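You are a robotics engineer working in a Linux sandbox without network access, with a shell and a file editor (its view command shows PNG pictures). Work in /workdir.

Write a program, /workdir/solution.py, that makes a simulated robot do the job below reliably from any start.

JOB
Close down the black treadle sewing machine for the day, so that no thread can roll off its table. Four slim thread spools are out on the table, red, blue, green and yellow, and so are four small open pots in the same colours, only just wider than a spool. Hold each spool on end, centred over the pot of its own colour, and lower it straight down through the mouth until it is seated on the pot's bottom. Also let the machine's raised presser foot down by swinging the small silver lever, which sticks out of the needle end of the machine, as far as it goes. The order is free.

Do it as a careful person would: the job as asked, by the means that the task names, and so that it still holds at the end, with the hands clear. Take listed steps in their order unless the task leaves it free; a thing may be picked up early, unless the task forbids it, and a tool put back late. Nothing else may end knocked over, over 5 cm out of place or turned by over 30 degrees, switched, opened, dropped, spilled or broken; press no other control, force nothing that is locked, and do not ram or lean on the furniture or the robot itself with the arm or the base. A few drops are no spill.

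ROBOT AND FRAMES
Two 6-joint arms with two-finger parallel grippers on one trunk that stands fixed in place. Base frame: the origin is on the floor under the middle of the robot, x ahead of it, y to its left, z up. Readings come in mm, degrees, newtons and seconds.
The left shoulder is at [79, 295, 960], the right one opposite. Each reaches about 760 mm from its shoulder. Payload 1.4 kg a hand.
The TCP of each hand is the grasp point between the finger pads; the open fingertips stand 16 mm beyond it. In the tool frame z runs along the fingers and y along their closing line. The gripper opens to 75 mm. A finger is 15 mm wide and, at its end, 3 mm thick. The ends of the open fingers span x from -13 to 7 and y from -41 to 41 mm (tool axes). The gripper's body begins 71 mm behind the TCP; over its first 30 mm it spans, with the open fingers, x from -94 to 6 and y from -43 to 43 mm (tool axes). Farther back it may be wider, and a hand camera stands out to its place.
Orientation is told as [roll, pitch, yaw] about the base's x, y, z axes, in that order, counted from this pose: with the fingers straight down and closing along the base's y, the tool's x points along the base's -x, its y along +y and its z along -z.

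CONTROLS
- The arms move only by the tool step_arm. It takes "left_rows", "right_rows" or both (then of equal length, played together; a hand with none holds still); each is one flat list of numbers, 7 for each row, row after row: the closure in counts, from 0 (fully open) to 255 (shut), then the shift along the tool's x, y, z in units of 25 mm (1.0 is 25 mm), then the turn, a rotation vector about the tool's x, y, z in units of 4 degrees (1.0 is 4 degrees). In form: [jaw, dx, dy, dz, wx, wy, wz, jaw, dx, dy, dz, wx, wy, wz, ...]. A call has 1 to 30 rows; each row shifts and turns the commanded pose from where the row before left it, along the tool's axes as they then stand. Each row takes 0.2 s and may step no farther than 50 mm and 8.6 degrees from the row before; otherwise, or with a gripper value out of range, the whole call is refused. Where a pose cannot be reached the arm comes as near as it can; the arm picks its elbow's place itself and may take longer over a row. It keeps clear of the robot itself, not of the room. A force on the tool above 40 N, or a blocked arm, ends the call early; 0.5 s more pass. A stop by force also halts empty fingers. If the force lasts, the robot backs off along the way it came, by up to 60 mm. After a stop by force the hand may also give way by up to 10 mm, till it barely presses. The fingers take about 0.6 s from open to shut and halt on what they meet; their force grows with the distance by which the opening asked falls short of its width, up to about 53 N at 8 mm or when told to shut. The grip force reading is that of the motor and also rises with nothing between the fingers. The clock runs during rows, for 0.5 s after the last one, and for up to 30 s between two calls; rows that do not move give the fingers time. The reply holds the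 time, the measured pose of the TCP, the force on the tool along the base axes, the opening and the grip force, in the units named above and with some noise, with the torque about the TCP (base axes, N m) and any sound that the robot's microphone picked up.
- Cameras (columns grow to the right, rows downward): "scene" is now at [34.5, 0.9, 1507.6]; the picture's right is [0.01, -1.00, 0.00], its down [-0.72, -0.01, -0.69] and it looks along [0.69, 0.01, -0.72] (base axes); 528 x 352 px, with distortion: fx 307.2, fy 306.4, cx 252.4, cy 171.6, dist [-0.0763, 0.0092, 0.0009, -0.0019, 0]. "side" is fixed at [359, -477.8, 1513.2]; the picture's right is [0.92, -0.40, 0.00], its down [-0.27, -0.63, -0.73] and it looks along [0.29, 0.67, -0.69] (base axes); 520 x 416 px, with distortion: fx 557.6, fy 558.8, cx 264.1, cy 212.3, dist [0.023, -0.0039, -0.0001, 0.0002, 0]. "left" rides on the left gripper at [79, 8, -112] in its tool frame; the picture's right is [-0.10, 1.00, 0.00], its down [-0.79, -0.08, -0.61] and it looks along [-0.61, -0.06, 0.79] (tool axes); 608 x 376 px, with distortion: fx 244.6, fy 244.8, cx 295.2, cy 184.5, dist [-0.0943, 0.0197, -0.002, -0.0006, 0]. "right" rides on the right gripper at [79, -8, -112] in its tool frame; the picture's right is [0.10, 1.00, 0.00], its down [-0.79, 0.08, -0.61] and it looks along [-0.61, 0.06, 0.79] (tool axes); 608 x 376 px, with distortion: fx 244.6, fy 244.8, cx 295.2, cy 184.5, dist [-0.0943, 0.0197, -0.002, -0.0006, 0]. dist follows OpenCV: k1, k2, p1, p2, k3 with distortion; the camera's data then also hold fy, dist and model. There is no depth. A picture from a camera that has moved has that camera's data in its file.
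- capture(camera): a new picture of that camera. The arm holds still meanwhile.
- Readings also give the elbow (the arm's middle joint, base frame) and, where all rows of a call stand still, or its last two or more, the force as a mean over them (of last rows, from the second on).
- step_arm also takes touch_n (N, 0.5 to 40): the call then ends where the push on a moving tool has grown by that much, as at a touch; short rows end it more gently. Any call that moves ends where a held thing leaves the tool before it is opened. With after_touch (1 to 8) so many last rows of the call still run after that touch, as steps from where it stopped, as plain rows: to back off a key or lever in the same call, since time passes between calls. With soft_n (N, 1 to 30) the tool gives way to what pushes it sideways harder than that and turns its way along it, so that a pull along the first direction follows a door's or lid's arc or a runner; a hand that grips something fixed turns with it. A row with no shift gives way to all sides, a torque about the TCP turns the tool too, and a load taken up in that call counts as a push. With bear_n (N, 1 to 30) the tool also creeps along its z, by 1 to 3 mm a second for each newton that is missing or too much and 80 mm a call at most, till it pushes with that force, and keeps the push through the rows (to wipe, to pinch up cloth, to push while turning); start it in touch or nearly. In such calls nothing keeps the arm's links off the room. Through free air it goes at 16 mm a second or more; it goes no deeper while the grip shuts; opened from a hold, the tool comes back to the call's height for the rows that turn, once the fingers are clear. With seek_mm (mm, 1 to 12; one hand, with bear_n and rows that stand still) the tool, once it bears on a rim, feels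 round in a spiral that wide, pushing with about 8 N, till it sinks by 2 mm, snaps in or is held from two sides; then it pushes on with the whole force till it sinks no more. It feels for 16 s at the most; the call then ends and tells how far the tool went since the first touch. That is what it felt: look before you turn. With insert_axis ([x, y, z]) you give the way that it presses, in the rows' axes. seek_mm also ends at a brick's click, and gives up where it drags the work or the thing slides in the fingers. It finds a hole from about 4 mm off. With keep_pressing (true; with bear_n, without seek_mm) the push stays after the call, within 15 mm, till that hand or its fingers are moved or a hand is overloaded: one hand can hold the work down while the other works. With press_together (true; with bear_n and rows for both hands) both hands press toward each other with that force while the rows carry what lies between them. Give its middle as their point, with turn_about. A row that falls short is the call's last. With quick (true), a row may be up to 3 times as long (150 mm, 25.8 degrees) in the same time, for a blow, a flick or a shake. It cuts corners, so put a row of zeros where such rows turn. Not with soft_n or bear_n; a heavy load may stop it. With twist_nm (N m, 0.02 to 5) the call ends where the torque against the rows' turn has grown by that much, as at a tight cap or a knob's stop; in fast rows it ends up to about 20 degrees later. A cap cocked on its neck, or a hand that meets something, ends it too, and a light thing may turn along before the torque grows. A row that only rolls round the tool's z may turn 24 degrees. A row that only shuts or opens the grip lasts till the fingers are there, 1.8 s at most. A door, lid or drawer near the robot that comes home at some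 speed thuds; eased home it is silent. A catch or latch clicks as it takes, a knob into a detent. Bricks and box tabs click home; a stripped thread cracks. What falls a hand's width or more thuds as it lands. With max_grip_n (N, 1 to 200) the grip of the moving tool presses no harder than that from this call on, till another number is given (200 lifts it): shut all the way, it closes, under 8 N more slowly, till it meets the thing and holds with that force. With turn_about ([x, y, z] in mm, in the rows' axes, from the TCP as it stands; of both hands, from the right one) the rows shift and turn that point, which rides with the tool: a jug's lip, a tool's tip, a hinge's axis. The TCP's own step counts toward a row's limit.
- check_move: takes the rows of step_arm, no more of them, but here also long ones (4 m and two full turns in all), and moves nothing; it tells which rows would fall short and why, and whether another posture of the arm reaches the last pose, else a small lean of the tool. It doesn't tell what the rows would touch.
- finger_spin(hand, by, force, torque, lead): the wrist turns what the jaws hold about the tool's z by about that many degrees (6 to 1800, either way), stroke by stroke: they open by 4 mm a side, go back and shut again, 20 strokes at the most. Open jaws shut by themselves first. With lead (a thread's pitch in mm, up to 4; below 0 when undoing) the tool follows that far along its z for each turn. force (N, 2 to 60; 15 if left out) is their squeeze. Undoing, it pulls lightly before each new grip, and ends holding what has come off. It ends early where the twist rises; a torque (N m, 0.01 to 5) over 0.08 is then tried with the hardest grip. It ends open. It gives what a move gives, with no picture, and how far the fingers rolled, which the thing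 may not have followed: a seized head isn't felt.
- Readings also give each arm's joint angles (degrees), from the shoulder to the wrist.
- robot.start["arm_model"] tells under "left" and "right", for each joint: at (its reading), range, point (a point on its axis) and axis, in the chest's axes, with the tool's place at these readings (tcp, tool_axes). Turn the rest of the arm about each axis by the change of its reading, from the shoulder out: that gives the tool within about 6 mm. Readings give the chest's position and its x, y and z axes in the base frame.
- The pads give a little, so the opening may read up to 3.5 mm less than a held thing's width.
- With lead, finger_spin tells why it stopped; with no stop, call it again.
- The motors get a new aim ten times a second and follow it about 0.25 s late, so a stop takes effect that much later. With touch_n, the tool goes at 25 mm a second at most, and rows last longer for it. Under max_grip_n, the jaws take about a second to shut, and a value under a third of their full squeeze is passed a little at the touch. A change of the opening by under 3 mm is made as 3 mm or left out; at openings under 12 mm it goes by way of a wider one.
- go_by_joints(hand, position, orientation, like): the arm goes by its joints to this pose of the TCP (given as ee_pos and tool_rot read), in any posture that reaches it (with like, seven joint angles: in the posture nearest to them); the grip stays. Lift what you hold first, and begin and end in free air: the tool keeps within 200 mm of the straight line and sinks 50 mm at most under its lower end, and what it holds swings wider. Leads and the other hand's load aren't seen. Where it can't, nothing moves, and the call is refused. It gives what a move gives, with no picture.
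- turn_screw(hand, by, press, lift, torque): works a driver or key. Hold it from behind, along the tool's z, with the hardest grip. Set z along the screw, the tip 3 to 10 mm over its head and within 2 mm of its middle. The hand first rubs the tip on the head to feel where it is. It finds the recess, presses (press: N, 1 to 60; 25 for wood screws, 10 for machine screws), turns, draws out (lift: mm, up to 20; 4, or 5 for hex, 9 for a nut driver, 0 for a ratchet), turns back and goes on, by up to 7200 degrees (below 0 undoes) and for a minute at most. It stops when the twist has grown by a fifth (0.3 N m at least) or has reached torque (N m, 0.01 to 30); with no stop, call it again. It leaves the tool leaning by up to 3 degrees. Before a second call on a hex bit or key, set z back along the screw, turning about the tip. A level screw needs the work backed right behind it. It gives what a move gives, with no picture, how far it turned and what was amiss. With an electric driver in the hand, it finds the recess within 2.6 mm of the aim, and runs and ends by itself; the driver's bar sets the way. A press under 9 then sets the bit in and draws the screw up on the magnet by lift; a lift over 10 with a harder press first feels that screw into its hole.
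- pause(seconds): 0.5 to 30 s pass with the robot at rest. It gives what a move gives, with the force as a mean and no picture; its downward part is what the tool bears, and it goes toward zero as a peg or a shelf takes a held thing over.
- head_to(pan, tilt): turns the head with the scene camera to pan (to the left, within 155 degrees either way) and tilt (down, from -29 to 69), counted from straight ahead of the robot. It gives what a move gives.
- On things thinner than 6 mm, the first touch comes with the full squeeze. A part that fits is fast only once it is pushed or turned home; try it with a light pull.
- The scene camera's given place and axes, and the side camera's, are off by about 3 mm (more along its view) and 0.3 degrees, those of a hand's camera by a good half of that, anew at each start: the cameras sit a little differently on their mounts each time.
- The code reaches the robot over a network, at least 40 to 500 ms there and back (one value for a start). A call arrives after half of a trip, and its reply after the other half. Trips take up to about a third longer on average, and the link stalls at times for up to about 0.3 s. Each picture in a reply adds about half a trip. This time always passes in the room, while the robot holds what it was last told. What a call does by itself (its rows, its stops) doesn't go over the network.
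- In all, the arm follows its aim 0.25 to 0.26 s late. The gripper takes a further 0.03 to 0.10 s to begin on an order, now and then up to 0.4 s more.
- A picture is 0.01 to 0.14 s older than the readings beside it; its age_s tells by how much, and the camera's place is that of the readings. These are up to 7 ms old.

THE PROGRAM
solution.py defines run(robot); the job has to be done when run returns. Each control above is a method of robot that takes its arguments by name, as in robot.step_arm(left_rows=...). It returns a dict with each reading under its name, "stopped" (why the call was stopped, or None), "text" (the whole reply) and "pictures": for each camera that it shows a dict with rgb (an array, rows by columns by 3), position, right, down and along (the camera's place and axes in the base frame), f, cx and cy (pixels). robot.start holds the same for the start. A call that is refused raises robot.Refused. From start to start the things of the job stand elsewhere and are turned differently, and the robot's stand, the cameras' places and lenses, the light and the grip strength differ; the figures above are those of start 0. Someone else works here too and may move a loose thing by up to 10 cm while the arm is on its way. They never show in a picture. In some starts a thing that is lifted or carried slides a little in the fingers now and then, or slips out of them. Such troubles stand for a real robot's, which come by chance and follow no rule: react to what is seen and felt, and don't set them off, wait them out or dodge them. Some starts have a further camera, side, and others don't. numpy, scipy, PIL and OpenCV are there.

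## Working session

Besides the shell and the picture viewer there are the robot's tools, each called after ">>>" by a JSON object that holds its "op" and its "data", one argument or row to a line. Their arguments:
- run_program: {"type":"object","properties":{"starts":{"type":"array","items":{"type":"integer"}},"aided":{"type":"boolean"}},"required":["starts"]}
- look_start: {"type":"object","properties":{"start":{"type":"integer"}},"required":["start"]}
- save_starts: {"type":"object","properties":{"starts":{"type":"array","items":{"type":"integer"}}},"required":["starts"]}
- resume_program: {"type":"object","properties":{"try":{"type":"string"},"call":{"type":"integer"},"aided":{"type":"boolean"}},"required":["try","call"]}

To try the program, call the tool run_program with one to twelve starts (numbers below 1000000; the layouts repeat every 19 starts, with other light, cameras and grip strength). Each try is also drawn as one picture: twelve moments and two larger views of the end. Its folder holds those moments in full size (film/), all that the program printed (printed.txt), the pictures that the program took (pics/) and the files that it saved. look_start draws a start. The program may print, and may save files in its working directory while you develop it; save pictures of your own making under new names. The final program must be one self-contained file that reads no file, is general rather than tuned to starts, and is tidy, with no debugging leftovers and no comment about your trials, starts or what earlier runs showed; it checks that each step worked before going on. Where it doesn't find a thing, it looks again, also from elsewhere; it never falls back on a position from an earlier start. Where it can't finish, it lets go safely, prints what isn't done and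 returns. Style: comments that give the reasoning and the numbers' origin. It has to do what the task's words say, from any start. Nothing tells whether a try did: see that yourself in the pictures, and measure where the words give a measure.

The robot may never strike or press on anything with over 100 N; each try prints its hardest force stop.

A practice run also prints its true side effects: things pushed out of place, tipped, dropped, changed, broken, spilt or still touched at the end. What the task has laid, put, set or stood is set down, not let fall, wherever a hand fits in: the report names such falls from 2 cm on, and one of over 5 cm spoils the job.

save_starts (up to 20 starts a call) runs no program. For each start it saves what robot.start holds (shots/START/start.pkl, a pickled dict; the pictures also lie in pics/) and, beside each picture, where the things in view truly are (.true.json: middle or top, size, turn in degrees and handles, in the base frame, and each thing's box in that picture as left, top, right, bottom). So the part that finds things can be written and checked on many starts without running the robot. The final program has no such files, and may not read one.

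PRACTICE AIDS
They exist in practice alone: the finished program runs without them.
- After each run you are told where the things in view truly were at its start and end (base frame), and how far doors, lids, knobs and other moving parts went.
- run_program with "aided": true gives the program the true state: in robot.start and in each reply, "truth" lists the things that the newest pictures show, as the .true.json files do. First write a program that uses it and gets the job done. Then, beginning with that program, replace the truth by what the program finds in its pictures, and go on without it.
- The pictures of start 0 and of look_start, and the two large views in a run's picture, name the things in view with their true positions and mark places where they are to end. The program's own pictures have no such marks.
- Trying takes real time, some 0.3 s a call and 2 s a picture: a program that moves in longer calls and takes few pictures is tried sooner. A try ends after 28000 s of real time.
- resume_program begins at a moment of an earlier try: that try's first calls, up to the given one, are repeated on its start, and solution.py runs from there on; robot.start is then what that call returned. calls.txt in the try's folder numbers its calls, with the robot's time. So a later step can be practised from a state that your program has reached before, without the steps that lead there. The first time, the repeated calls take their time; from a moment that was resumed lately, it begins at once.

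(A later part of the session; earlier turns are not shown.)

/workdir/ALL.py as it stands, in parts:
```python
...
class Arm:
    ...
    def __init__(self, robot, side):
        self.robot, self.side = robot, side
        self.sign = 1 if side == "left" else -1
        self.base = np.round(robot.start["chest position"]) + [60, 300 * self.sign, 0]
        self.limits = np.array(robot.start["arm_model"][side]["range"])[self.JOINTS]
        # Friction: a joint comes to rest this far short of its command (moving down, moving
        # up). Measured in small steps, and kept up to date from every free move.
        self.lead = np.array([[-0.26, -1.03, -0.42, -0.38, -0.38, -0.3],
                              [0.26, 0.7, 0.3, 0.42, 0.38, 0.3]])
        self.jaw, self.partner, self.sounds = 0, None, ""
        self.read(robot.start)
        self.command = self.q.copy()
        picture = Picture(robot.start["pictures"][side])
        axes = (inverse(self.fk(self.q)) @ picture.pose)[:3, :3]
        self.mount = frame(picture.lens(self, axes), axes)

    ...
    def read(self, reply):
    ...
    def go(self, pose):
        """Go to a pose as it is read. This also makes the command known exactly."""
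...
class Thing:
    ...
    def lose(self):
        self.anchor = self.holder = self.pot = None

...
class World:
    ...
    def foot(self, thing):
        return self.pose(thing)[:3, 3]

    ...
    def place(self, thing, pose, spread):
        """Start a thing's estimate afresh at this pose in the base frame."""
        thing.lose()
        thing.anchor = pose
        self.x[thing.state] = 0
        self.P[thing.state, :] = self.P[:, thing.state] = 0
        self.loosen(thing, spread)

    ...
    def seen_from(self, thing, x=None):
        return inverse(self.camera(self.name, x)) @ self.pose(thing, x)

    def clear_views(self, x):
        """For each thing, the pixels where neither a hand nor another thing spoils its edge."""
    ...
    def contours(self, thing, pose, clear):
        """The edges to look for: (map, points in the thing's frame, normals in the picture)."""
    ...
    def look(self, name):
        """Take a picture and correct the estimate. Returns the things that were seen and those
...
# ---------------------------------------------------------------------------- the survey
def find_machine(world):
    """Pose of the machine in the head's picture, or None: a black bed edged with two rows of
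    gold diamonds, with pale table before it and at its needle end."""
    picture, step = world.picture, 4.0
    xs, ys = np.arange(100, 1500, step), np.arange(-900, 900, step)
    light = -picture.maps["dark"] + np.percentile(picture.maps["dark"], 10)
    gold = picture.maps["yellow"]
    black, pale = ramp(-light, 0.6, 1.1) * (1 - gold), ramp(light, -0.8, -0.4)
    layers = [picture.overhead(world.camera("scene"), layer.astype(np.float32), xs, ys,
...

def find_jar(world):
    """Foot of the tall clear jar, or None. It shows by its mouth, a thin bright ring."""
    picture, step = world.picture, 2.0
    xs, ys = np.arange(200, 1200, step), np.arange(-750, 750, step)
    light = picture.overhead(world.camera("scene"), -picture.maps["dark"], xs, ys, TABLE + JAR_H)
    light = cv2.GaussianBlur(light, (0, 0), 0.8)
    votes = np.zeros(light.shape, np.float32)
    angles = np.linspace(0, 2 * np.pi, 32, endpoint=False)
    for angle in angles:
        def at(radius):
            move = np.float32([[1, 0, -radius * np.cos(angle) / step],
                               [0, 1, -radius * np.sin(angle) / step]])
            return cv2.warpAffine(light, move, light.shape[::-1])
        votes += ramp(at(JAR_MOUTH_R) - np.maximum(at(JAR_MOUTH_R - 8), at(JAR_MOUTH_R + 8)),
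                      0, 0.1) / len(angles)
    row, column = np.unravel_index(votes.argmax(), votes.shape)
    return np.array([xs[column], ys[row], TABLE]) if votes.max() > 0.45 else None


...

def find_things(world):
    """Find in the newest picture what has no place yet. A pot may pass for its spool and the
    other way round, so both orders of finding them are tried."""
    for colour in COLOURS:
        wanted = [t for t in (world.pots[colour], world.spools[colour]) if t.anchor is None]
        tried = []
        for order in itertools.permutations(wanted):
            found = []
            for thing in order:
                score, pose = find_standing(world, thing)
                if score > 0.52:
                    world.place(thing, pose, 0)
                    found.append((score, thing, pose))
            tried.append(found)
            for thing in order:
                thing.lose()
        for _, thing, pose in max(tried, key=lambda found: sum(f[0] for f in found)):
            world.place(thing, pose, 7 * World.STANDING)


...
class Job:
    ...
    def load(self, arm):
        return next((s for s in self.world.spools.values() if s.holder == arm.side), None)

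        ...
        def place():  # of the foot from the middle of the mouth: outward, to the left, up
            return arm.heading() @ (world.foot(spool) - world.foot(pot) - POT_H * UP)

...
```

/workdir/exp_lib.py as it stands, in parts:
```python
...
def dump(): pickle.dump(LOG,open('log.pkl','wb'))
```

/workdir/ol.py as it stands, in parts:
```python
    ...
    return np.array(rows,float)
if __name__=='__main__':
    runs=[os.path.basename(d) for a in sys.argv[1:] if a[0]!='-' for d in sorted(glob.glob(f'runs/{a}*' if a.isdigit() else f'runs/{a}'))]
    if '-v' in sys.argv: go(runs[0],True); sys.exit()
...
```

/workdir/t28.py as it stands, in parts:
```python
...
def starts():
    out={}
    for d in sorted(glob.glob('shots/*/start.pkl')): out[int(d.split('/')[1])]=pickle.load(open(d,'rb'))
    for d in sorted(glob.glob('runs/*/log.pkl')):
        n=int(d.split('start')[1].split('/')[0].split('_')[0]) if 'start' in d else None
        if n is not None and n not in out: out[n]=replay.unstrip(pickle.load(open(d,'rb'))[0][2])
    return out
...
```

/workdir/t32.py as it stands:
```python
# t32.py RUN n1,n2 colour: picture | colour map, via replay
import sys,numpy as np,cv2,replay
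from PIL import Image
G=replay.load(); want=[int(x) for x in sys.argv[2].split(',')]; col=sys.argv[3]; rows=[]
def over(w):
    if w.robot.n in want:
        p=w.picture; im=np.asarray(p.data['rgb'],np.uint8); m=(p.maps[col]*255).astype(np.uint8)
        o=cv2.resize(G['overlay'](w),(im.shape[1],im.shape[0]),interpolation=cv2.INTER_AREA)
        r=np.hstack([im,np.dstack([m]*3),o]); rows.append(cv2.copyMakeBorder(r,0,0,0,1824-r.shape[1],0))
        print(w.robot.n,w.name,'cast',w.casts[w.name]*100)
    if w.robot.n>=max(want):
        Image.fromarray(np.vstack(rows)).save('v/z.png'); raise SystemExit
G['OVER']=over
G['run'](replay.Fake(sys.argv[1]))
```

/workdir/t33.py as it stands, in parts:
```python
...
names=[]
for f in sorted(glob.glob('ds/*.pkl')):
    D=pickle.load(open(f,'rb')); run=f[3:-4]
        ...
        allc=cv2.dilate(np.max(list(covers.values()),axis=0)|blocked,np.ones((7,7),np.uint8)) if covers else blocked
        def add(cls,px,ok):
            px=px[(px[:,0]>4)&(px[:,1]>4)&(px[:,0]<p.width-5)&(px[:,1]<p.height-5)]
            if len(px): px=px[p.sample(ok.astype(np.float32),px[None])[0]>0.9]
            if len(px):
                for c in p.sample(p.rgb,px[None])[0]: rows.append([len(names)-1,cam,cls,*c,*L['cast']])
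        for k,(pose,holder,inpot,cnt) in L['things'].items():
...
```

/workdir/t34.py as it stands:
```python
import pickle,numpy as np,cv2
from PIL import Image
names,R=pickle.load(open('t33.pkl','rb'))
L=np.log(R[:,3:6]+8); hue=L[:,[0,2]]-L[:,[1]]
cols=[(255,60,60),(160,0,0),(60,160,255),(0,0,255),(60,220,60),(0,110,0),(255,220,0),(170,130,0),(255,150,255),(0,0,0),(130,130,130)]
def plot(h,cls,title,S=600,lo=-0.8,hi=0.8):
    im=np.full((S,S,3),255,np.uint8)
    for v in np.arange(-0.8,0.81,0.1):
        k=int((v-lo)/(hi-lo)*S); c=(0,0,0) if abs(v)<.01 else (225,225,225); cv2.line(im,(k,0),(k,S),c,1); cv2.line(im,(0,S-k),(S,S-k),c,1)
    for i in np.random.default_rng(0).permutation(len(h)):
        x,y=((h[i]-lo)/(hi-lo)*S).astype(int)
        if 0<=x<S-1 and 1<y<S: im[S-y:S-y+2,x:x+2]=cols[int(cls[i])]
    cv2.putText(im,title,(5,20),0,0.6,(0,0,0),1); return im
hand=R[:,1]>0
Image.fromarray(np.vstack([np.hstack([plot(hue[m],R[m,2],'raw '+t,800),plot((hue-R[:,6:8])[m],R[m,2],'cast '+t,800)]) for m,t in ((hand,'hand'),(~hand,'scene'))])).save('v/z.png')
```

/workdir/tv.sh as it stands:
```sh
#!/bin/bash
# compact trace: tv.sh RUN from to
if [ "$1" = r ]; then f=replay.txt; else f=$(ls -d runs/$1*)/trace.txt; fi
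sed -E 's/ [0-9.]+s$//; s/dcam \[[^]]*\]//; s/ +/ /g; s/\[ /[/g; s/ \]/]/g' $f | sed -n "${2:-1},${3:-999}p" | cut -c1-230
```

```bash
cd /workdir && ./tv.sh 019_start60008 1 400 | grep -E "LOOK|==|TROUBLE|est" | head -32; OMP_NUM_THREADS=1 python3 t32.py 019_start60008 8,22,30 blue
```

```text
== clear_hands
== survey
7 LOOK scene M79/80
8 LOOK scene rs20/20 bs13/21 gs20/20 ys19/21 rp31/31 gp29/29 yp27/27 M72/73
10 LOOK scene rs21/22 bs19/21 gs20/21 ys20/21 rp34/34 gp29/29 yp26/27 M73/74 MOVED ['bs']
11 LOOK scene rs21/22 bs19/22 gs20/21 ys20/21 rp34/34 gp29/29 yp25/27 M72/73
13 LOOK scene rs20/22 bs15/22 gs20/20 ys16/19 rp30/30 gp29/29 yp28/28 M73/73
14 LOOK scene rs20/22 bs14/22 gs20/20 ys15/19 rp30/30 gp29/29 yp28/28 M73/73
16 LOOK scene rs19/20 bs16/19 gs21/21 ys18/20 rp31/31 gp29/29 yp27/28 M73/73
17 LOOK scene rs19/20 bs16/19 gs21/21 ys19/20 rp31/31 gp29/29 yp27/28 M73/73
== search left
22 LOOK left rs16/17 bs!3/72 gs64/64 ys46/48 rp100/100 gp86/86 yp58/58 M50/53 
23 LOOK left rs16/17 bs!3/72 gs64/64 ys45/48 rp98/98 gp86/86 yp57/58 M49/53 
== search right
30 LOOK right bs56/56 gs38/42 ys57/58 rp66/66 gp112/113 yp102/110 M63/63 MOVED ['bs'] 
31 LOOK right bs56/56 gs38/42 ys55/58 rp66/66 gp112/113 yp95/110 M63/63 
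 est rs[471.3 189.2 760.] bs[575. 92.8 760.] gs[625.6 40.8 760.] ys[716.2 -22.9 760.] rp[415.4 128.7 760.] gp[569.5 -17.1 760.] yp[695.9 -74.7 760.] M [713.3 215.3 760.] jar [778. -162. 760.]
37 LOOK right rs35/35 bs?7/7 gs37/38 ys47/53 rp71/71 gp77/79 yp83/100 M19/20 
== take left red spool -15.1 30
42 LOOK left rs70/76 bs35/37 rp117/125 gp78/79 yp17/17 M53/53 
45 LOOK left rs98/105 bs18/28 gs?7/7 rp108/124 gp90/92 yp26/26 M48/48 
46 LOOK right rs35/35 bs8/8 gs36/39 ys52/57 rp66/68 gp74/75 yp84/100 M20/20 
48 LOOK left rs101/106 bs10/11 rp118/133 gp83/97 yp23/23 M37/37 
50 LOOK left rs101/106 rp120/140 gp71/99 M33/33 
51 LOOK right rs25/25 bs8/8 gs35/39 ys48/54 rp68/68 gp74/74 yp85/100 M20/20 
54 LOOK left rs105/106 bs58/58 gs30/31 ys?6/6 rp88/88 gp92/94 yp64/72 M34/34 | rel [37.3 72.6 24.9] tilt [-0.3 -1.2] inhand [0.2 -0.4 -0.3]
55 LOOK right rs36/37 bs9/9 gs37/39 ys48/54 rp80/81 gp76/76 yp86/100 M20/20 | rel [37. 72.6 25.] tilt [-0.1 -1.2] inhand [0.3 -0.3 -0.4]
== put left red spool red pot
58 LOOK left rs103/106 bs24/27 gs14/14 ys28/30 rp117/135 gp23/23 M56/56 | rel [0.8 0.8 23.9] tilt [-0.2 0.2] inhand [0.4 -0.4 -0.4]
59 LOOK right rs38/38 bs9/9 gs38/39 ys50/54 rp81/81 gp75/75 yp87/102 M20/20 | rel [0.7 0.7 23.7] tilt [-0.1 0.2] inhand [0.4 -0.4 -0.4]
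== enter left red spool red pot
61 LOOK left rs80/84 bs34/34 gs9/9 ys24/27 rp111/118 gp31/31 M57/57 | rel [3. 0.2 7.5] tilt [-7.1 0.2] inhand [0.5 -0.4 -0.4]
8 scene cast [-3.2  5.7]
22 left cast [-6.1 11.4]
30 right cast [-2.1  4.7]
```

View /workdir/v/z.png

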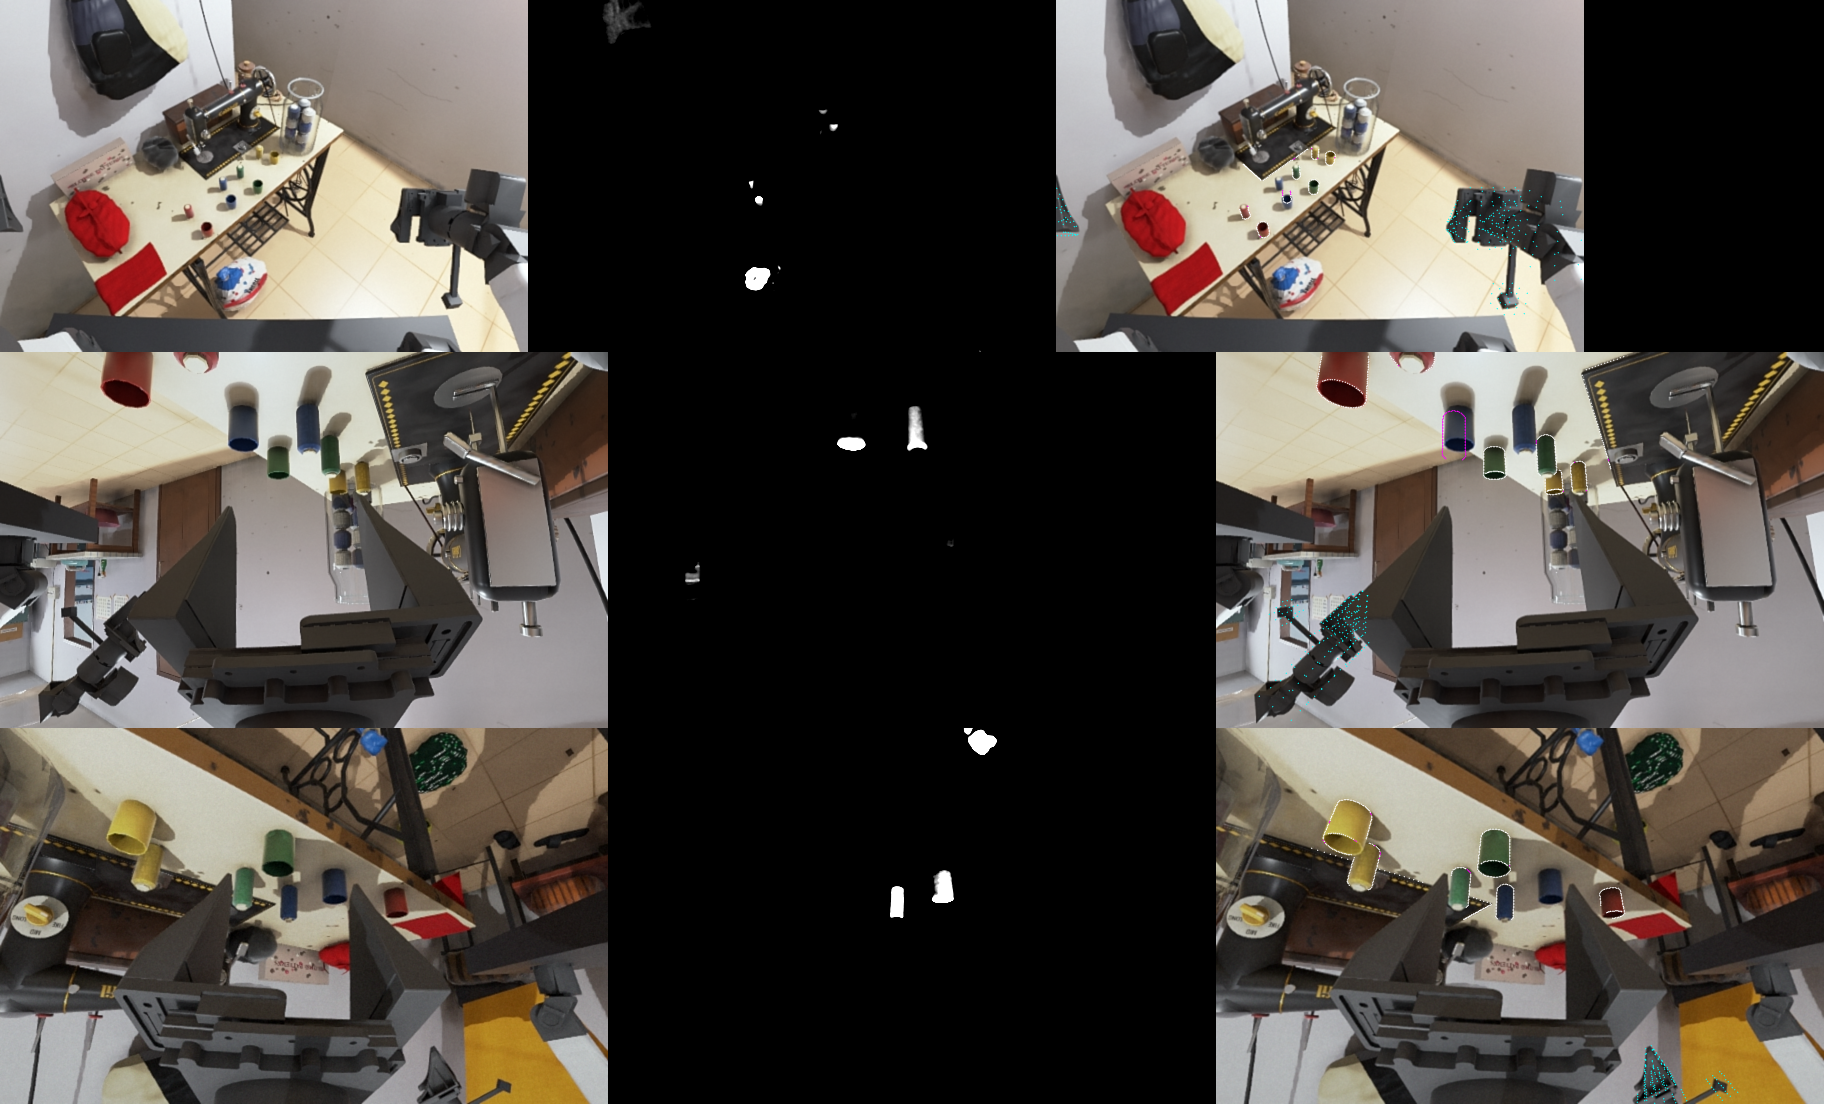

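```bash
cd /workdir && sed -i "s/rows.append(\[len(names)-1,cam,cls,\*c,\*L\['cast'\]\])/rows.append([len(names)-1,cam,cls,*c,*L['cast'],lum])/; s/        def add(cls,px,ok):/        tp=p.sample(p.logs,p.project(apply(L['machine'],BARE_TABLE))[None])[0]; tp=tp[tp.min(1)>0]\n        if len(tp)<40: continue\n        lum=np.percentile(tp.mean(1),75)\n        def add(cls,px,ok):/; s/D\[::2\]/D/" t33.py && OMP_NUM_THREADS=1 python3 t33.py && cat > t36.py <<'E'
exec(open('t34.py').read().split('hand=R')[0])
h=hue-0.6*R[:,6:8]; l=(L.mean(1)-R[:,8]); c=R[:,2]
def sel(*k): return np.isin(c,k)
P=lambda x,m,t:plot(np.c_[x,(l+1)*0.6][m],c[m],t,800)
Image.fromarray(np.hstack([P(h[:,1]-0.5*h[:,0],sel(2,3,8,10),'b-a/2 vs lum (0 = table-1)'),plot(h,c,'hue, 0.6 cast',800)])).save('v/z.png')
for k in range(11): print(k,np.percentile(l[c==k],[2,25,50,75,98]).round(2),np.percentile((h[:,1]-.5*h[:,0])[c==k],[2,25,50,75,98]).round(2))
E
python3 t36.py
```

```text
97872
0 [-1.74 -1.16 -0.97 -0.79 -0.4 ] [-0.61 -0.45 -0.41 -0.33 -0.23]
1 [-1.57 -1.12 -0.93 -0.71 -0.32] [-0.72 -0.6  -0.49 -0.4  -0.32]
2 [-1.6  -1.21 -1.04 -0.78 -0.43] [-0.1   0.06  0.15  0.23  0.34]
3 [-1.34 -0.95 -0.8  -0.62 -0.3 ] [-0.2  -0.1  -0.    0.16  0.36]
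4 [-1.57 -1.25 -1.02 -0.71 -0.42] [-0.37 -0.26 -0.21 -0.15 -0.09]
5 [-1.45 -1.06 -0.89 -0.69 -0.41] [-0.39 -0.34 -0.32 -0.29 -0.24]
6 [-1.27 -0.93 -0.7  -0.4  -0.05] [-0.92 -0.79 -0.7  -0.61 -0.41]
7 [-1.25 -0.83 -0.64 -0.42 -0.1 ] [-0.96 -0.86 -0.79 -0.71 -0.52]
8 [-0.77 -0.36 -0.01  0.02  0.16] [-0.34 -0.24 -0.2  -0.15 -0.08]
9 [-1.89 -1.57 -1.45 -1.33 -0.86] [-0.64 -0.2  -0.1  -0.06  0.  ]
10 [-2.45 -1.61 -1.38 -1.06  0.06] [-0.33 -0.23 -0.14 -0.05  0.03]
```

View /workdir/v/z.png

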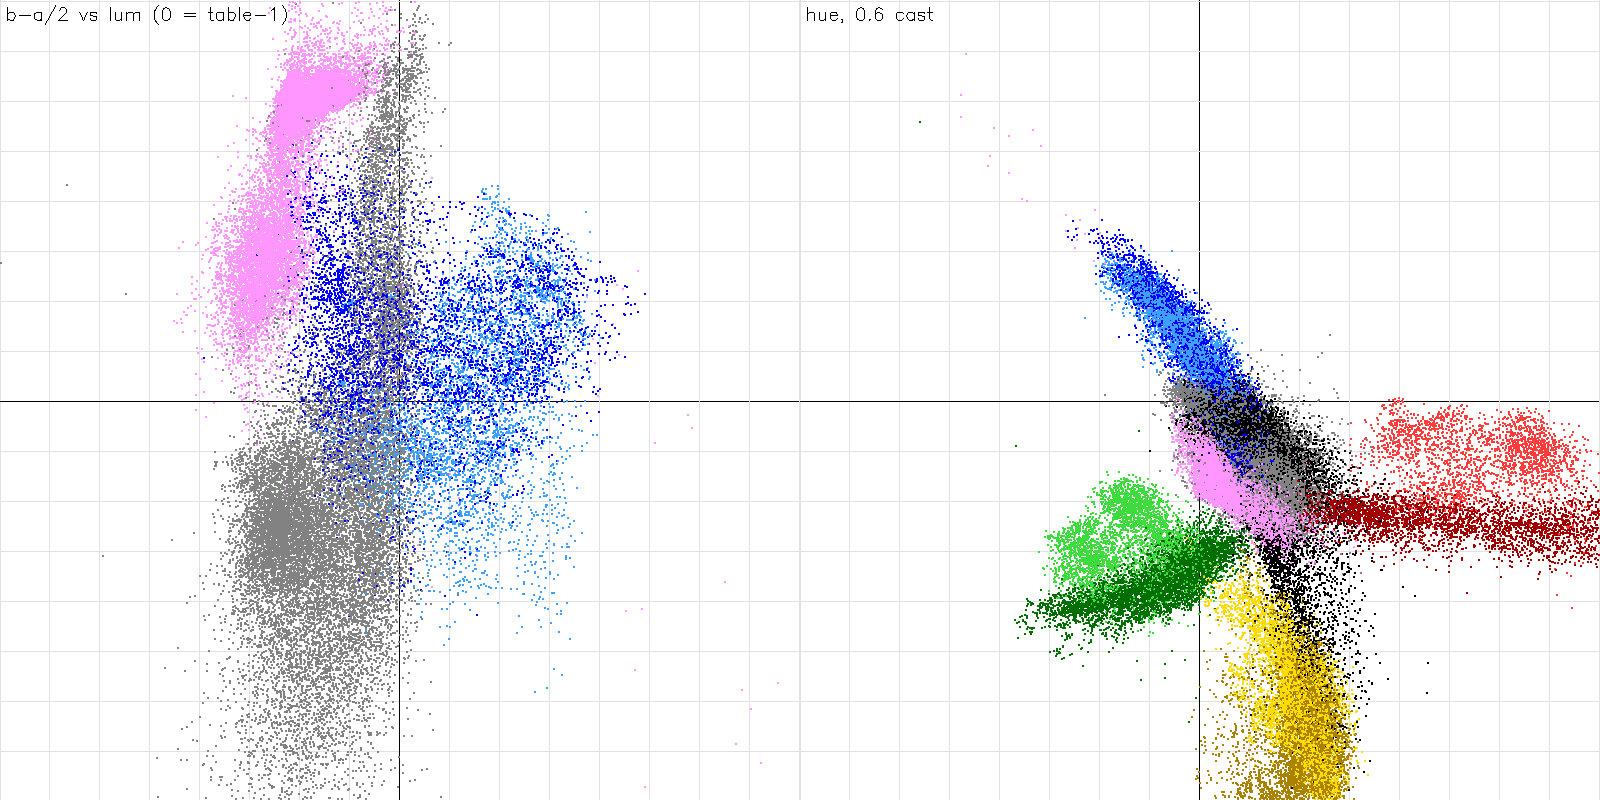

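>>> {"op": "save_starts", "data": {
  "starts": [200,201,202,203,204,205,206,207,208,209,210,211,212,213,214,215,216,217,218,219]
}}

```text
shots/200: start.pkl, pics/000_scene.true.json, pics/000_right.true.json, pics/000_left.true.json, pics/000_side.true.json
shots/201: start.pkl, pics/000_scene.true.json, pics/000_right.true.json, pics/000_left.true.json, pics/000_side.true.json
shots/202: start.pkl, pics/000_scene.true.json, pics/000_right.true.json, pics/000_left.true.json, pics/000_side.true.json
shots/203: start.pkl, pics/000_scene.true.json, pics/000_right.true.json, pics/000_left.true.json, pics/000_side.true.json
shots/204: start.pkl, pics/000_scene.true.json, pics/000_right.true.json, pics/000_left.true.json, pics/000_side.true.json
shots/205: start.pkl, pics/000_scene.true.json, pics/000_right.true.json, pics/000_left.true.json, pics/000_side.true.json
shots/206: start.pkl, pics/000_scene.true.json, pics/000_right.true.json, pics/000_left.true.json, pics/000_side.true.json
shots/207: start.pkl, pics/000_scene.true.json, pics/000_right.true.json, pics/000_left.true.json, pics/000_side.true.json
shots/208: start.pkl, pics/000_scene.true.json, pics/000_right.true.json, pics/000_left.true.json, pics/000_side.true.json
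shots/209: start.pkl, pics/000_scene.true.json, pics/000_right.true.json, pics/000_left.true.json, pics/000_side.true.json
shots/210: start.pkl, pics/000_scene.true.json, pics/000_right.true.json, pics/000_left.true.json, pics/000_side.true.json
shots/211: start.pkl, pics/000_scene.true.json, pics/000_right.true.json, pics/000_left.true.json, pics/000_side.true.json
shots/212: start.pkl, pics/000_scene.true.json, pics/000_right.true.json, pics/000_left.true.json, pics/000_side.true.json
shots/213: start.pkl, pics/000_scene.true.json, pics/000_right.true.json, pics/000_left.true.json, pics/000_side.true.json
shots/214: start.pkl, pics/000_scene.true.json, pics/000_right.true.json, pics/000_left.true.json, pics/000_side.true.json
shots/215: start.pkl, pics/000_scene.true.json, pics/000_right.true.json, pics/000_left.true.json, pics/000_side.true.json
shots/216: start.pkl, pics/000_scene.true.json, pics/000_right.true.json, pics/000_left.true.json, pics/000_side.true.json
shots/217: start.pkl, pics/000_scene.true.json, pics/000_right.true.json, pics/000_left.true.json, pics/000_side.true.json
shots/218: start.pkl, pics/000_scene.true.json, pics/000_right.true.json, pics/000_left.true.json, pics/000_side.true.json
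shots/219: start.pkl, pics/000_scene.true.json, pics/000_right.true.json, pics/000_left.true.json, pics/000_side.true.json
```

>>> {"op": "save_starts", "data": {
  "starts": [220,221,222,223,224,225,226,227,228,229,230,231,232,233,234,235,236,237,238,239]
}}

```text
shots/220: start.pkl, pics/000_scene.true.json, pics/000_right.true.json, pics/000_left.true.json, pics/000_side.true.json
shots/221: start.pkl, pics/000_scene.true.json, pics/000_right.true.json, pics/000_left.true.json, pics/000_side.true.json
shots/222: start.pkl, pics/000_scene.true.json, pics/000_right.true.json, pics/000_left.true.json, pics/000_side.true.json
shots/223: start.pkl, pics/000_scene.true.json, pics/000_right.true.json, pics/000_left.true.json, pics/000_side.true.json
shots/224: start.pkl, pics/000_scene.true.json, pics/000_right.true.json, pics/000_left.true.json, pics/000_side.true.json
shots/225: start.pkl, pics/000_scene.true.json, pics/000_right.true.json, pics/000_left.true.json, pics/000_side.true.json
shots/226: start.pkl, pics/000_scene.true.json, pics/000_right.true.json, pics/000_left.true.json, pics/000_side.true.json
shots/227: start.pkl, pics/000_scene.true.json, pics/000_right.true.json, pics/000_left.true.json, pics/000_side.true.json
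shots/228: start.pkl, pics/000_scene.true.json, pics/000_right.true.json, pics/000_left.true.json, pics/000_side.true.json
shots/229: start.pkl, pics/000_scene.true.json, pics/000_right.true.json, pics/000_left.true.json, pics/000_side.true.json
shots/230: start.pkl, pics/000_scene.true.json, pics/000_right.true.json, pics/000_left.true.json, pics/000_side.true.json
shots/231: start.pkl, pics/000_scene.true.json, pics/000_right.true.json, pics/000_left.true.json, pics/000_side.true.json
shots/232: start.pkl, pics/000_scene.true.json, pics/000_right.true.json, pics/000_left.true.json, pics/000_side.true.json
shots/233: start.pkl, pics/000_scene.true.json, pics/000_right.true.json, pics/000_left.true.json, pics/000_side.true.json
shots/234: start.pkl, pics/000_scene.true.json, pics/000_right.true.json, pics/000_left.true.json, pics/000_side.true.json
shots/235: start.pkl, pics/000_scene.true.json, pics/000_right.true.json, pics/000_left.true.json, pics/000_side.true.json
shots/236: start.pkl, pics/000_scene.true.json, pics/000_right.true.json, pics/000_left.true.json, pics/000_side.true.json
shots/237: start.pkl, pics/000_scene.true.json, pics/000_right.true.json, pics/000_left.true.json, pics/000_side.true.json
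shots/238: start.pkl, pics/000_scene.true.json, pics/000_right.true.json, pics/000_left.true.json, pics/000_side.true.json
shots/239: start.pkl, pics/000_scene.true.json, pics/000_right.true.json, pics/000_left.true.json, pics/000_side.true.json
```

```bash
cd /workdir && cp -r src src_bak4 && cat > ds.py <<'E'
# snapshots after looks: ds.py RUN... -> ds/RUN.pkl ; restore(G,run,snap) gives a world whose capture returns that picture
import sys,glob,os,pickle,numpy as np,cv2,replay
from multiprocessing import Pool
def snap(G,w,n):
    d=dict(w.picture.data); d['rgb']=cv2.imencode('.png',np.asarray(d['rgb'],np.uint8))[1]
    allt=[*w.spools.values(),*w.pots.values(),w.machine]
    return dict(n=n,name=w.name,data=d,x=w.x.copy(),P=w.P.astype(np.float64),jar=w.jar,things=[(t.anchor,t.holder,bool(t.pot)) for t in allt],
        arms={s:(a.q.copy(),a.opening,a.mount,a.base) for s,a in w.arms.items()},counts={G['short'](t):c for t,c in w.counts.items()})
class Stub:
    n=0
    def capture(self,camera): return {'pictures':{camera:self.data}}
def restore(G,S,w=None):
    if w is None:
        arms={}
        for s in ('left','right'):
            a=arms[s]=G['Arm'].__new__(G['Arm']); a.side=s; a.sign=1 if s=='left' else -1; a.q=S['arms'][s][0]
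        w=G['World'](Stub(),arms)
    for s,a in w.arms.items(): a.q,a.opening,a.mount,a.base=S['arms'][s]; w.last_q[s]=a.q
    w.x,w.P,w.jar=S['x'].copy(),S['P'].copy(),S['jar']
    for t,(an,h,p) in zip([*w.spools.values(),*w.pots.values(),w.machine],S['things']): t.anchor,t.holder,t.pot=an,h,(w.pots[t.colour] if p else None)
    w.robot.data={**S['data'],'rgb':cv2.imdecode(S['data']['rgb'],1)}; w.capture(S['name']); return w
def one(run):
    import ol
    out=[]
    def hook(G,job,w,spy): out.append(snap(G,w,spy.n))
    try: ol.go(run,hook=hook)
    except BaseException as e: print(run,repr(e))
    pickle.dump(out,open(f'ds/{run}.pkl','wb')); return run,len(out)
if __name__=='__main__':
    os.makedirs('ds',exist_ok=True)
    runs=[os.path.basename(d) for a in sys.argv[1:] for d in sorted(glob.glob(f'runs/{a}*'))]
    with Pool(2) as p:
        for r in p.imap_unordered(one,runs): print(r[1],end=' ',flush=True)
E
time OMP_NUM_THREADS=1 timeout 570 python3 ds.py 019 016 | grep -v DRIFT; du -sh ds; cat shots/200/pics/000_scene.true.json | head -c 900; python3 -c "
import pickle; s=pickle.load(open('starts.pkl','rb')); print(type(s), list(s)[:3] if isinstance(s,dict) else type(s[0]))"
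```

```text
113 016_start47 Refused('-1 is not a number from 0 to 255')
108 
908M	ds
{"time_s": 0.0, "things": [{"name": "thread spool", "centre": [499.0, 105.0, 788.0], "size": [25.0, 24.0, 56.0], "yaw": 46.0, "tilt": 0, "foot_top_z": [760.0, 816.0], "box": [139, 174, 152, 189]}, {"name": "bead pot", "centre": [507.0, 50.0, 779.0], "size": [34.0, 34.0, 38.0], "yaw": 121.0, "tilt": 0, "foot_top_z": [760.0, 798.0], "box": [156, 166, 170, 182]}, {"name": "thread spool", "centre": [581.0, 2.0, 788.0], "size": [25.0, 24.0, 56.0], "yaw": 135.0, "tilt": 0, "foot_top_z": [760.0, 816.0], "box": [165, 142, 176, 156]}, {"name": "bead pot", "centre": [505.0, -15.0, 779.0], "size": [34.0, 34.0, 38.0], "yaw": -58.0, "tilt": 0, "foot_top_z": [760.0, 798.0], "box": [177, 159, 191, 174]}, {"name": "thread spool", "centre": [574.0, -121.0, 788.0], "size": [25.0, 24.0, 56.0], "yaw": -44.0, "tilt": 0, "foot_top_z": [760.0, 816.0], "box": [204, 131, 213, 145]}, {"name": "bead pot", "centre"<class 'dict'> [0, 1, 10]
real	4m57.779s
user	9m30.672s
sys	0m3.200s
```

```bash
cd /workdir && cat > bench.py <<'E'
# bench.py edges|find|starts : colour benches on ds/ and shots/
import sys,glob,pickle,os,json,numpy as np,cv2,replay,ds,collections
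from multiprocessing import Pool
G=replay.load(); G['TRACE']='/tmp/bench.txt'
if os.environ.get('PATCH'): exec(os.environ['PATCH'],G)
apply,frame,UP,short=G['apply'],G['frame'],G['UP'],G['short']
def edges(f):
    D=pickle.load(open(f,'rb')); w=None; out=[]; rng=np.random.default_rng(0)
    for S in D[1::2]:
        w=ds.restore(G,S,w); views=w.clear_views(w.x); p=w.picture
        def share(t,pose,reach):
            parts=[p.edges(c,px,nr,reach) for c,pts,nr,px in w.contours(t,pose,views[t])]
            if not parts: return 0,0,0,0
            o,tel=(np.concatenate(x) for x in zip(*parts)); o=o-w.x[w.swelling[w.name]]
            return (abs(o)<1.5).sum(),tel.sum(),(abs(o)>=1.5).sum(),np.nan_to_num(o*(abs(o)<1.5)).sum()
        for t in w.things:
            if t.pot: continue
            pose=w.seen_from(t); g,n,_,bias=share(t,pose,2)
            if n<18: continue
            g9,n9,bad9,_=share(t,pose,9); a=rng.uniform(0,6.3); gg,gn,_,_=share(t,pose@frame([45*np.cos(a),45*np.sin(a),0]),2)
            out.append((f[3:-4],S['n'],w.name,short(t),g/n,bad9/max(n9,1),gg/gn if gn>=18 else np.nan,n,bias/max(g,1)))
    return out
def find(f):
    D=pickle.load(open(f,'rb')); w=None; out=[]; k=0
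    for S in D[1:]:
        k+=1
        if S['name']!='scene' and k%5: continue
        w=ds.restore(G,S,w)
        if any(t.holder for t in w.things): continue
        true={t:w.foot(t) for t in w.things if not t.pot and not w.spools[t.colour].pot}
        for t in true: t.lose()
        G['find_things'](w)
        for t,ft in true.items():
            vis=S['counts'].get(short(t),(0,0))[1]>=(18 if w.name=='scene' else 45)
            e=np.linalg.norm(w.foot(t)-ft) if t.known else np.nan
            out.append((f[3:-4],S['n'],w.name,short(t),vis,e))
    return out
def starts(d):
    st=pickle.load(open(d+'/start.pkl','rb')); T=json.load(open(d+'/pics/000_scene.true.json'))['things']
    class R:
        start=st; n=0
        def capture(s,camera): return st
    job=G['Job'](R()); w=job.world; w.capture('scene'); pose=G['find_machine'](w)
    if pose is None: return [(d,'nomachine')]
    w.place(w.machine,pose,[9,9,0,0,0,2.5]); w.look('scene'); w.jar=G['find_jar'](w); G['find_things'](w); w.look('scene'); out=[]
    left=[t for t in T if t['name'] in('thread spool','bead pot')]
    for t in w.things:
        c=[q for q in left if (q['name']=='thread spool')==(t.kind=='spool') and np.linalg.norm((q['centre']-w.foot(t))[:2])<16]
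        if c: left.remove(c[0])
        out.append((d,short(t),'ok' if c else 'WRONG'))
    for q in left:
        b=q['box']; hid=w.blocked[max(b[1]-2,0):b[3]+2,max(b[0]-2,0):b[2]+2].mean()
        out.append((d,q['name'],'hidden' if hid>0.02 else 'MISSED',q['centre']))
    return out
if __name__=='__main__':
  for mode in sys.argv[1:]:
    files=sorted(glob.glob('shots/*' if mode=='starts' else 'ds/*.pkl'))
    with Pool(2) as p: R=sum(p.map(globals()[mode],files,1),[])
    pickle.dump(R,open(f'bench_{mode}.pkl','wb'))
    if mode=='edges':
        for th in 'rs rp bs bp gs gp ys yp'.split():
            print(th,end=' ')
            for cam in ('scene','left','right'):
                A=np.array([r[4:] for r in R if r[3]==th and r[2]==cam])
                print('| %s n%4d mean %.2f <.6 %4.1f%% <.45 %4.1f%% bad9 %.3f ghost>.3 %4.1f%% b%5.2f'%(cam[0],len(A),A[:,0].mean(),100*(A[:,0]<.6).mean(),100*(A[:,0]<.45).mean(),A[:,1].mean(),100*np.mean(A[np.isfinite(A[:,2]),2]>.3),A[:,4].mean()),end=' ')
            print()
    elif mode=='find':
        for cam in ('scene','left','right'):
            print(cam,*['%s %d/%d/%d'%(th,*[sum(1 for r in R if r[2]==cam and r[3]==th and t(r)) for t in (lambda r:r[5]<14,lambda r:r[4] and np.isnan(r[5]),lambda r:r[5]>=14)]) for th in 'rs rp bs bp gs gp ys yp'.split()],'(ok/missed/wrong)')
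    else:
        print(collections.Counter(r[2] if len(r)>2 else r[1] for r in R)); print([r for r in R if len(r)<3 or r[2] in('WRONG','MISSED')])
E
time OMP_NUM_THREADS=1 python3 bench.py edges find starts
```

```text
rs Traceback (most recent call last):
  File "/workdir/bench.py", line 65, in <module>
    print('| %s n%4d mean %.2f <.6 %4.1f%% <.45 %4.1f%% bad9 %.3f ghost>.3 %4.1f%% b%5.2f'%(cam[0],len(A),A[:,0].mean(),100*(A[:,0]<.6).mean(),100*(A[:,0]<.45).mean(),A[:,1].mean(),100*np.mean(A[np.isfinite(A[:,2]),2]>.3),A[:,4].mean()),end=' ')
                                                                                                          ~^^^^^
IndexError: too many indices for array: array is 1-dimensional, but 2 were indexed

real	0m21.614s
user	0m39.705s
sys	0m0.916s
```

```bash
cd /workdir && sed -i 's/if n<18: continue/if n<14: continue/; s/for S in D\[1::2\]:/for S in D[1:]:/' bench.py && time OMP_NUM_THREADS=1 python3 bench.py edges find starts
```

```text
rs Traceback (most recent call last):
  File "/workdir/bench.py", line 65, in <module>
    print('| %s n%4d mean %.2f <.6 %4.1f%% <.45 %4.1f%% bad9 %.3f ghost>.3 %4.1f%% b%5.2f'%(cam[0],len(A),A[:,0].mean(),100*(A[:,0]<.6).mean(),100*(A[:,0]<.45).mean(),A[:,1].mean(),100*np.mean(A[np.isfinite(A[:,2]),2]>.3),A[:,4].mean()),end=' ')
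                                                                                                          ~^^^^^
IndexError: too many indices for array: array is 1-dimensional, but 2 were indexed

real	0m42.685s
user	1m19.361s
sys	0m0.917s
```

```bash
cd /workdir && python3 - <<'E'
import re
s=open('bench.py').read()
s=s.replace("for cam in ('scene','left','right'):\n                A=","for cam in ('left','right'):\n                A=")
s=s.replace("w.look('scene'); out=[]","w.look('scene'); out=[(d,short(t),'share',c[0]/c[1]) for t,c in w.counts.items() if c[1]>=14]")
s=s.replace("print(collections.Counter(","print(*['%s %.2f/%.2f'%(th,np.mean(v),np.percentile(v,5)) for th in 'rs rp bs bp gs gp ys yp'.split() for v in [[r[3] for r in R if r[1]==th and r[2]=='share']]]); print(collections.Counter(")
s=s.replace("for S in D[1:]:\n        w=ds","for S in D[1::2]+D[2::4]:\n        w=ds")
open('bench.py','w').write(s)
E
time OMP_NUM_THREADS=1 python3 bench.py edges find starts
```

```text
rs | l n 258 mean 0.90 <.6  0.0% <.45  0.0% bad9 0.151 ghost>.3  0.0% b-0.12 | r n 187 mean 0.98 <.6  0.0% <.45  0.0% bad9 0.045 ghost>.3  5.6% b-0.07 
rp | l n 459 mean 0.88 <.6  1.3% <.45  0.0% bad9 0.155 ghost>.3  0.5% b-0.04 | r n 336 mean 0.98 <.6  0.3% <.45  0.0% bad9 0.042 ghost>.3  2.2% b-0.06 
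bs | l n 464 mean 0.83 <.6 11.2% <.45  6.9% bad9 0.126 ghost>.3  0.7% b-0.02 | r n 298 mean 0.97 <.6  0.0% <.45  0.0% bad9 0.052 ghost>.3  2.4% b-0.03 
bp | l n 671 mean 0.61 <.6 47.4% <.45 24.7% bad9 0.091 ghost>.3  0.5% b-0.09 | r n 457 mean 0.92 <.6  7.0% <.45  2.4% bad9 0.059 ghost>.3  0.5% b-0.07 
gs | l n 347 mean 0.90 <.6  2.3% <.45  0.6% bad9 0.139 ghost>.3  3.1% b 0.00 | r n 336 mean 0.92 <.6  0.3% <.45  0.0% bad9 0.125 ghost>.3  3.6% b 0.12 
gp | l n 720 mean 0.92 <.6  4.2% <.45  2.4% bad9 0.050 ghost>.3  1.1% b 0.04 | r n 563 mean 0.95 <.6  1.6% <.45  0.7% bad9 0.052 ghost>.3  0.8% b-0.09 
ys | l n 459 mean 0.92 <.6  1.1% <.45  0.2% bad9 0.143 ghost>.3  3.7% b 0.10 | r n 551 mean 0.89 <.6  0.0% <.45  0.0% bad9 0.165 ghost>.3  3.7% b 0.06 
yp | l n 624 mean 0.92 <.6  1.4% <.45  0.0% bad9 0.102 ghost>.3  3.3% b 0.11 | r n 621 mean 0.88 <.6  0.3% <.45  0.0% bad9 0.160 ghost>.3  4.6% b 0.18 
scene rs 0/0/0 rp 0/0/0 bs 4/3/28 bp 7/15/0 gs 0/0/0 gp 0/0/0 ys 20/0/0 yp 20/0/0 (ok/missed/wrong)
left rs 23/1/0 rp 18/4/0 bs 22/22/1 bp 5/36/1 gs 24/2/3 gp 27/12/2 ys 36/2/4 yp 47/0/3 (ok/missed/wrong)
right rs 7/0/1 rp 5/0/1 bs 21/0/2 bp 14/2/3 gs 25/0/0 gp 19/2/0 ys 36/10/0 yp 28/7/2 (ok/missed/wrong)multiprocessing.pool.RemoteTraceback: 
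"""
Traceback (most recent call last):
  File "/workdir/bench.py", line 52, in starts
    b=q['box']; hid=w.blocked[max(b[1]-2,0):b[3]+2,max(b[0]-2,0):b[2]+2].mean()
      ~^^^^^^^
KeyError: 'box'
"""

The above exception was the direct cause of the following exception:

Traceback (most recent call last):
  File "/workdir/bench.py", line 58, in <module>
    with Pool(2) as p: R=sum(p.map(globals()[mode],files,1),[])
                             ~~~~~^^^^^^^^^^^^^^^^^^^^^^^^^
KeyError: 'box'

real	2m26.281s
user	4m30.588s
sys	0m5.454s
```

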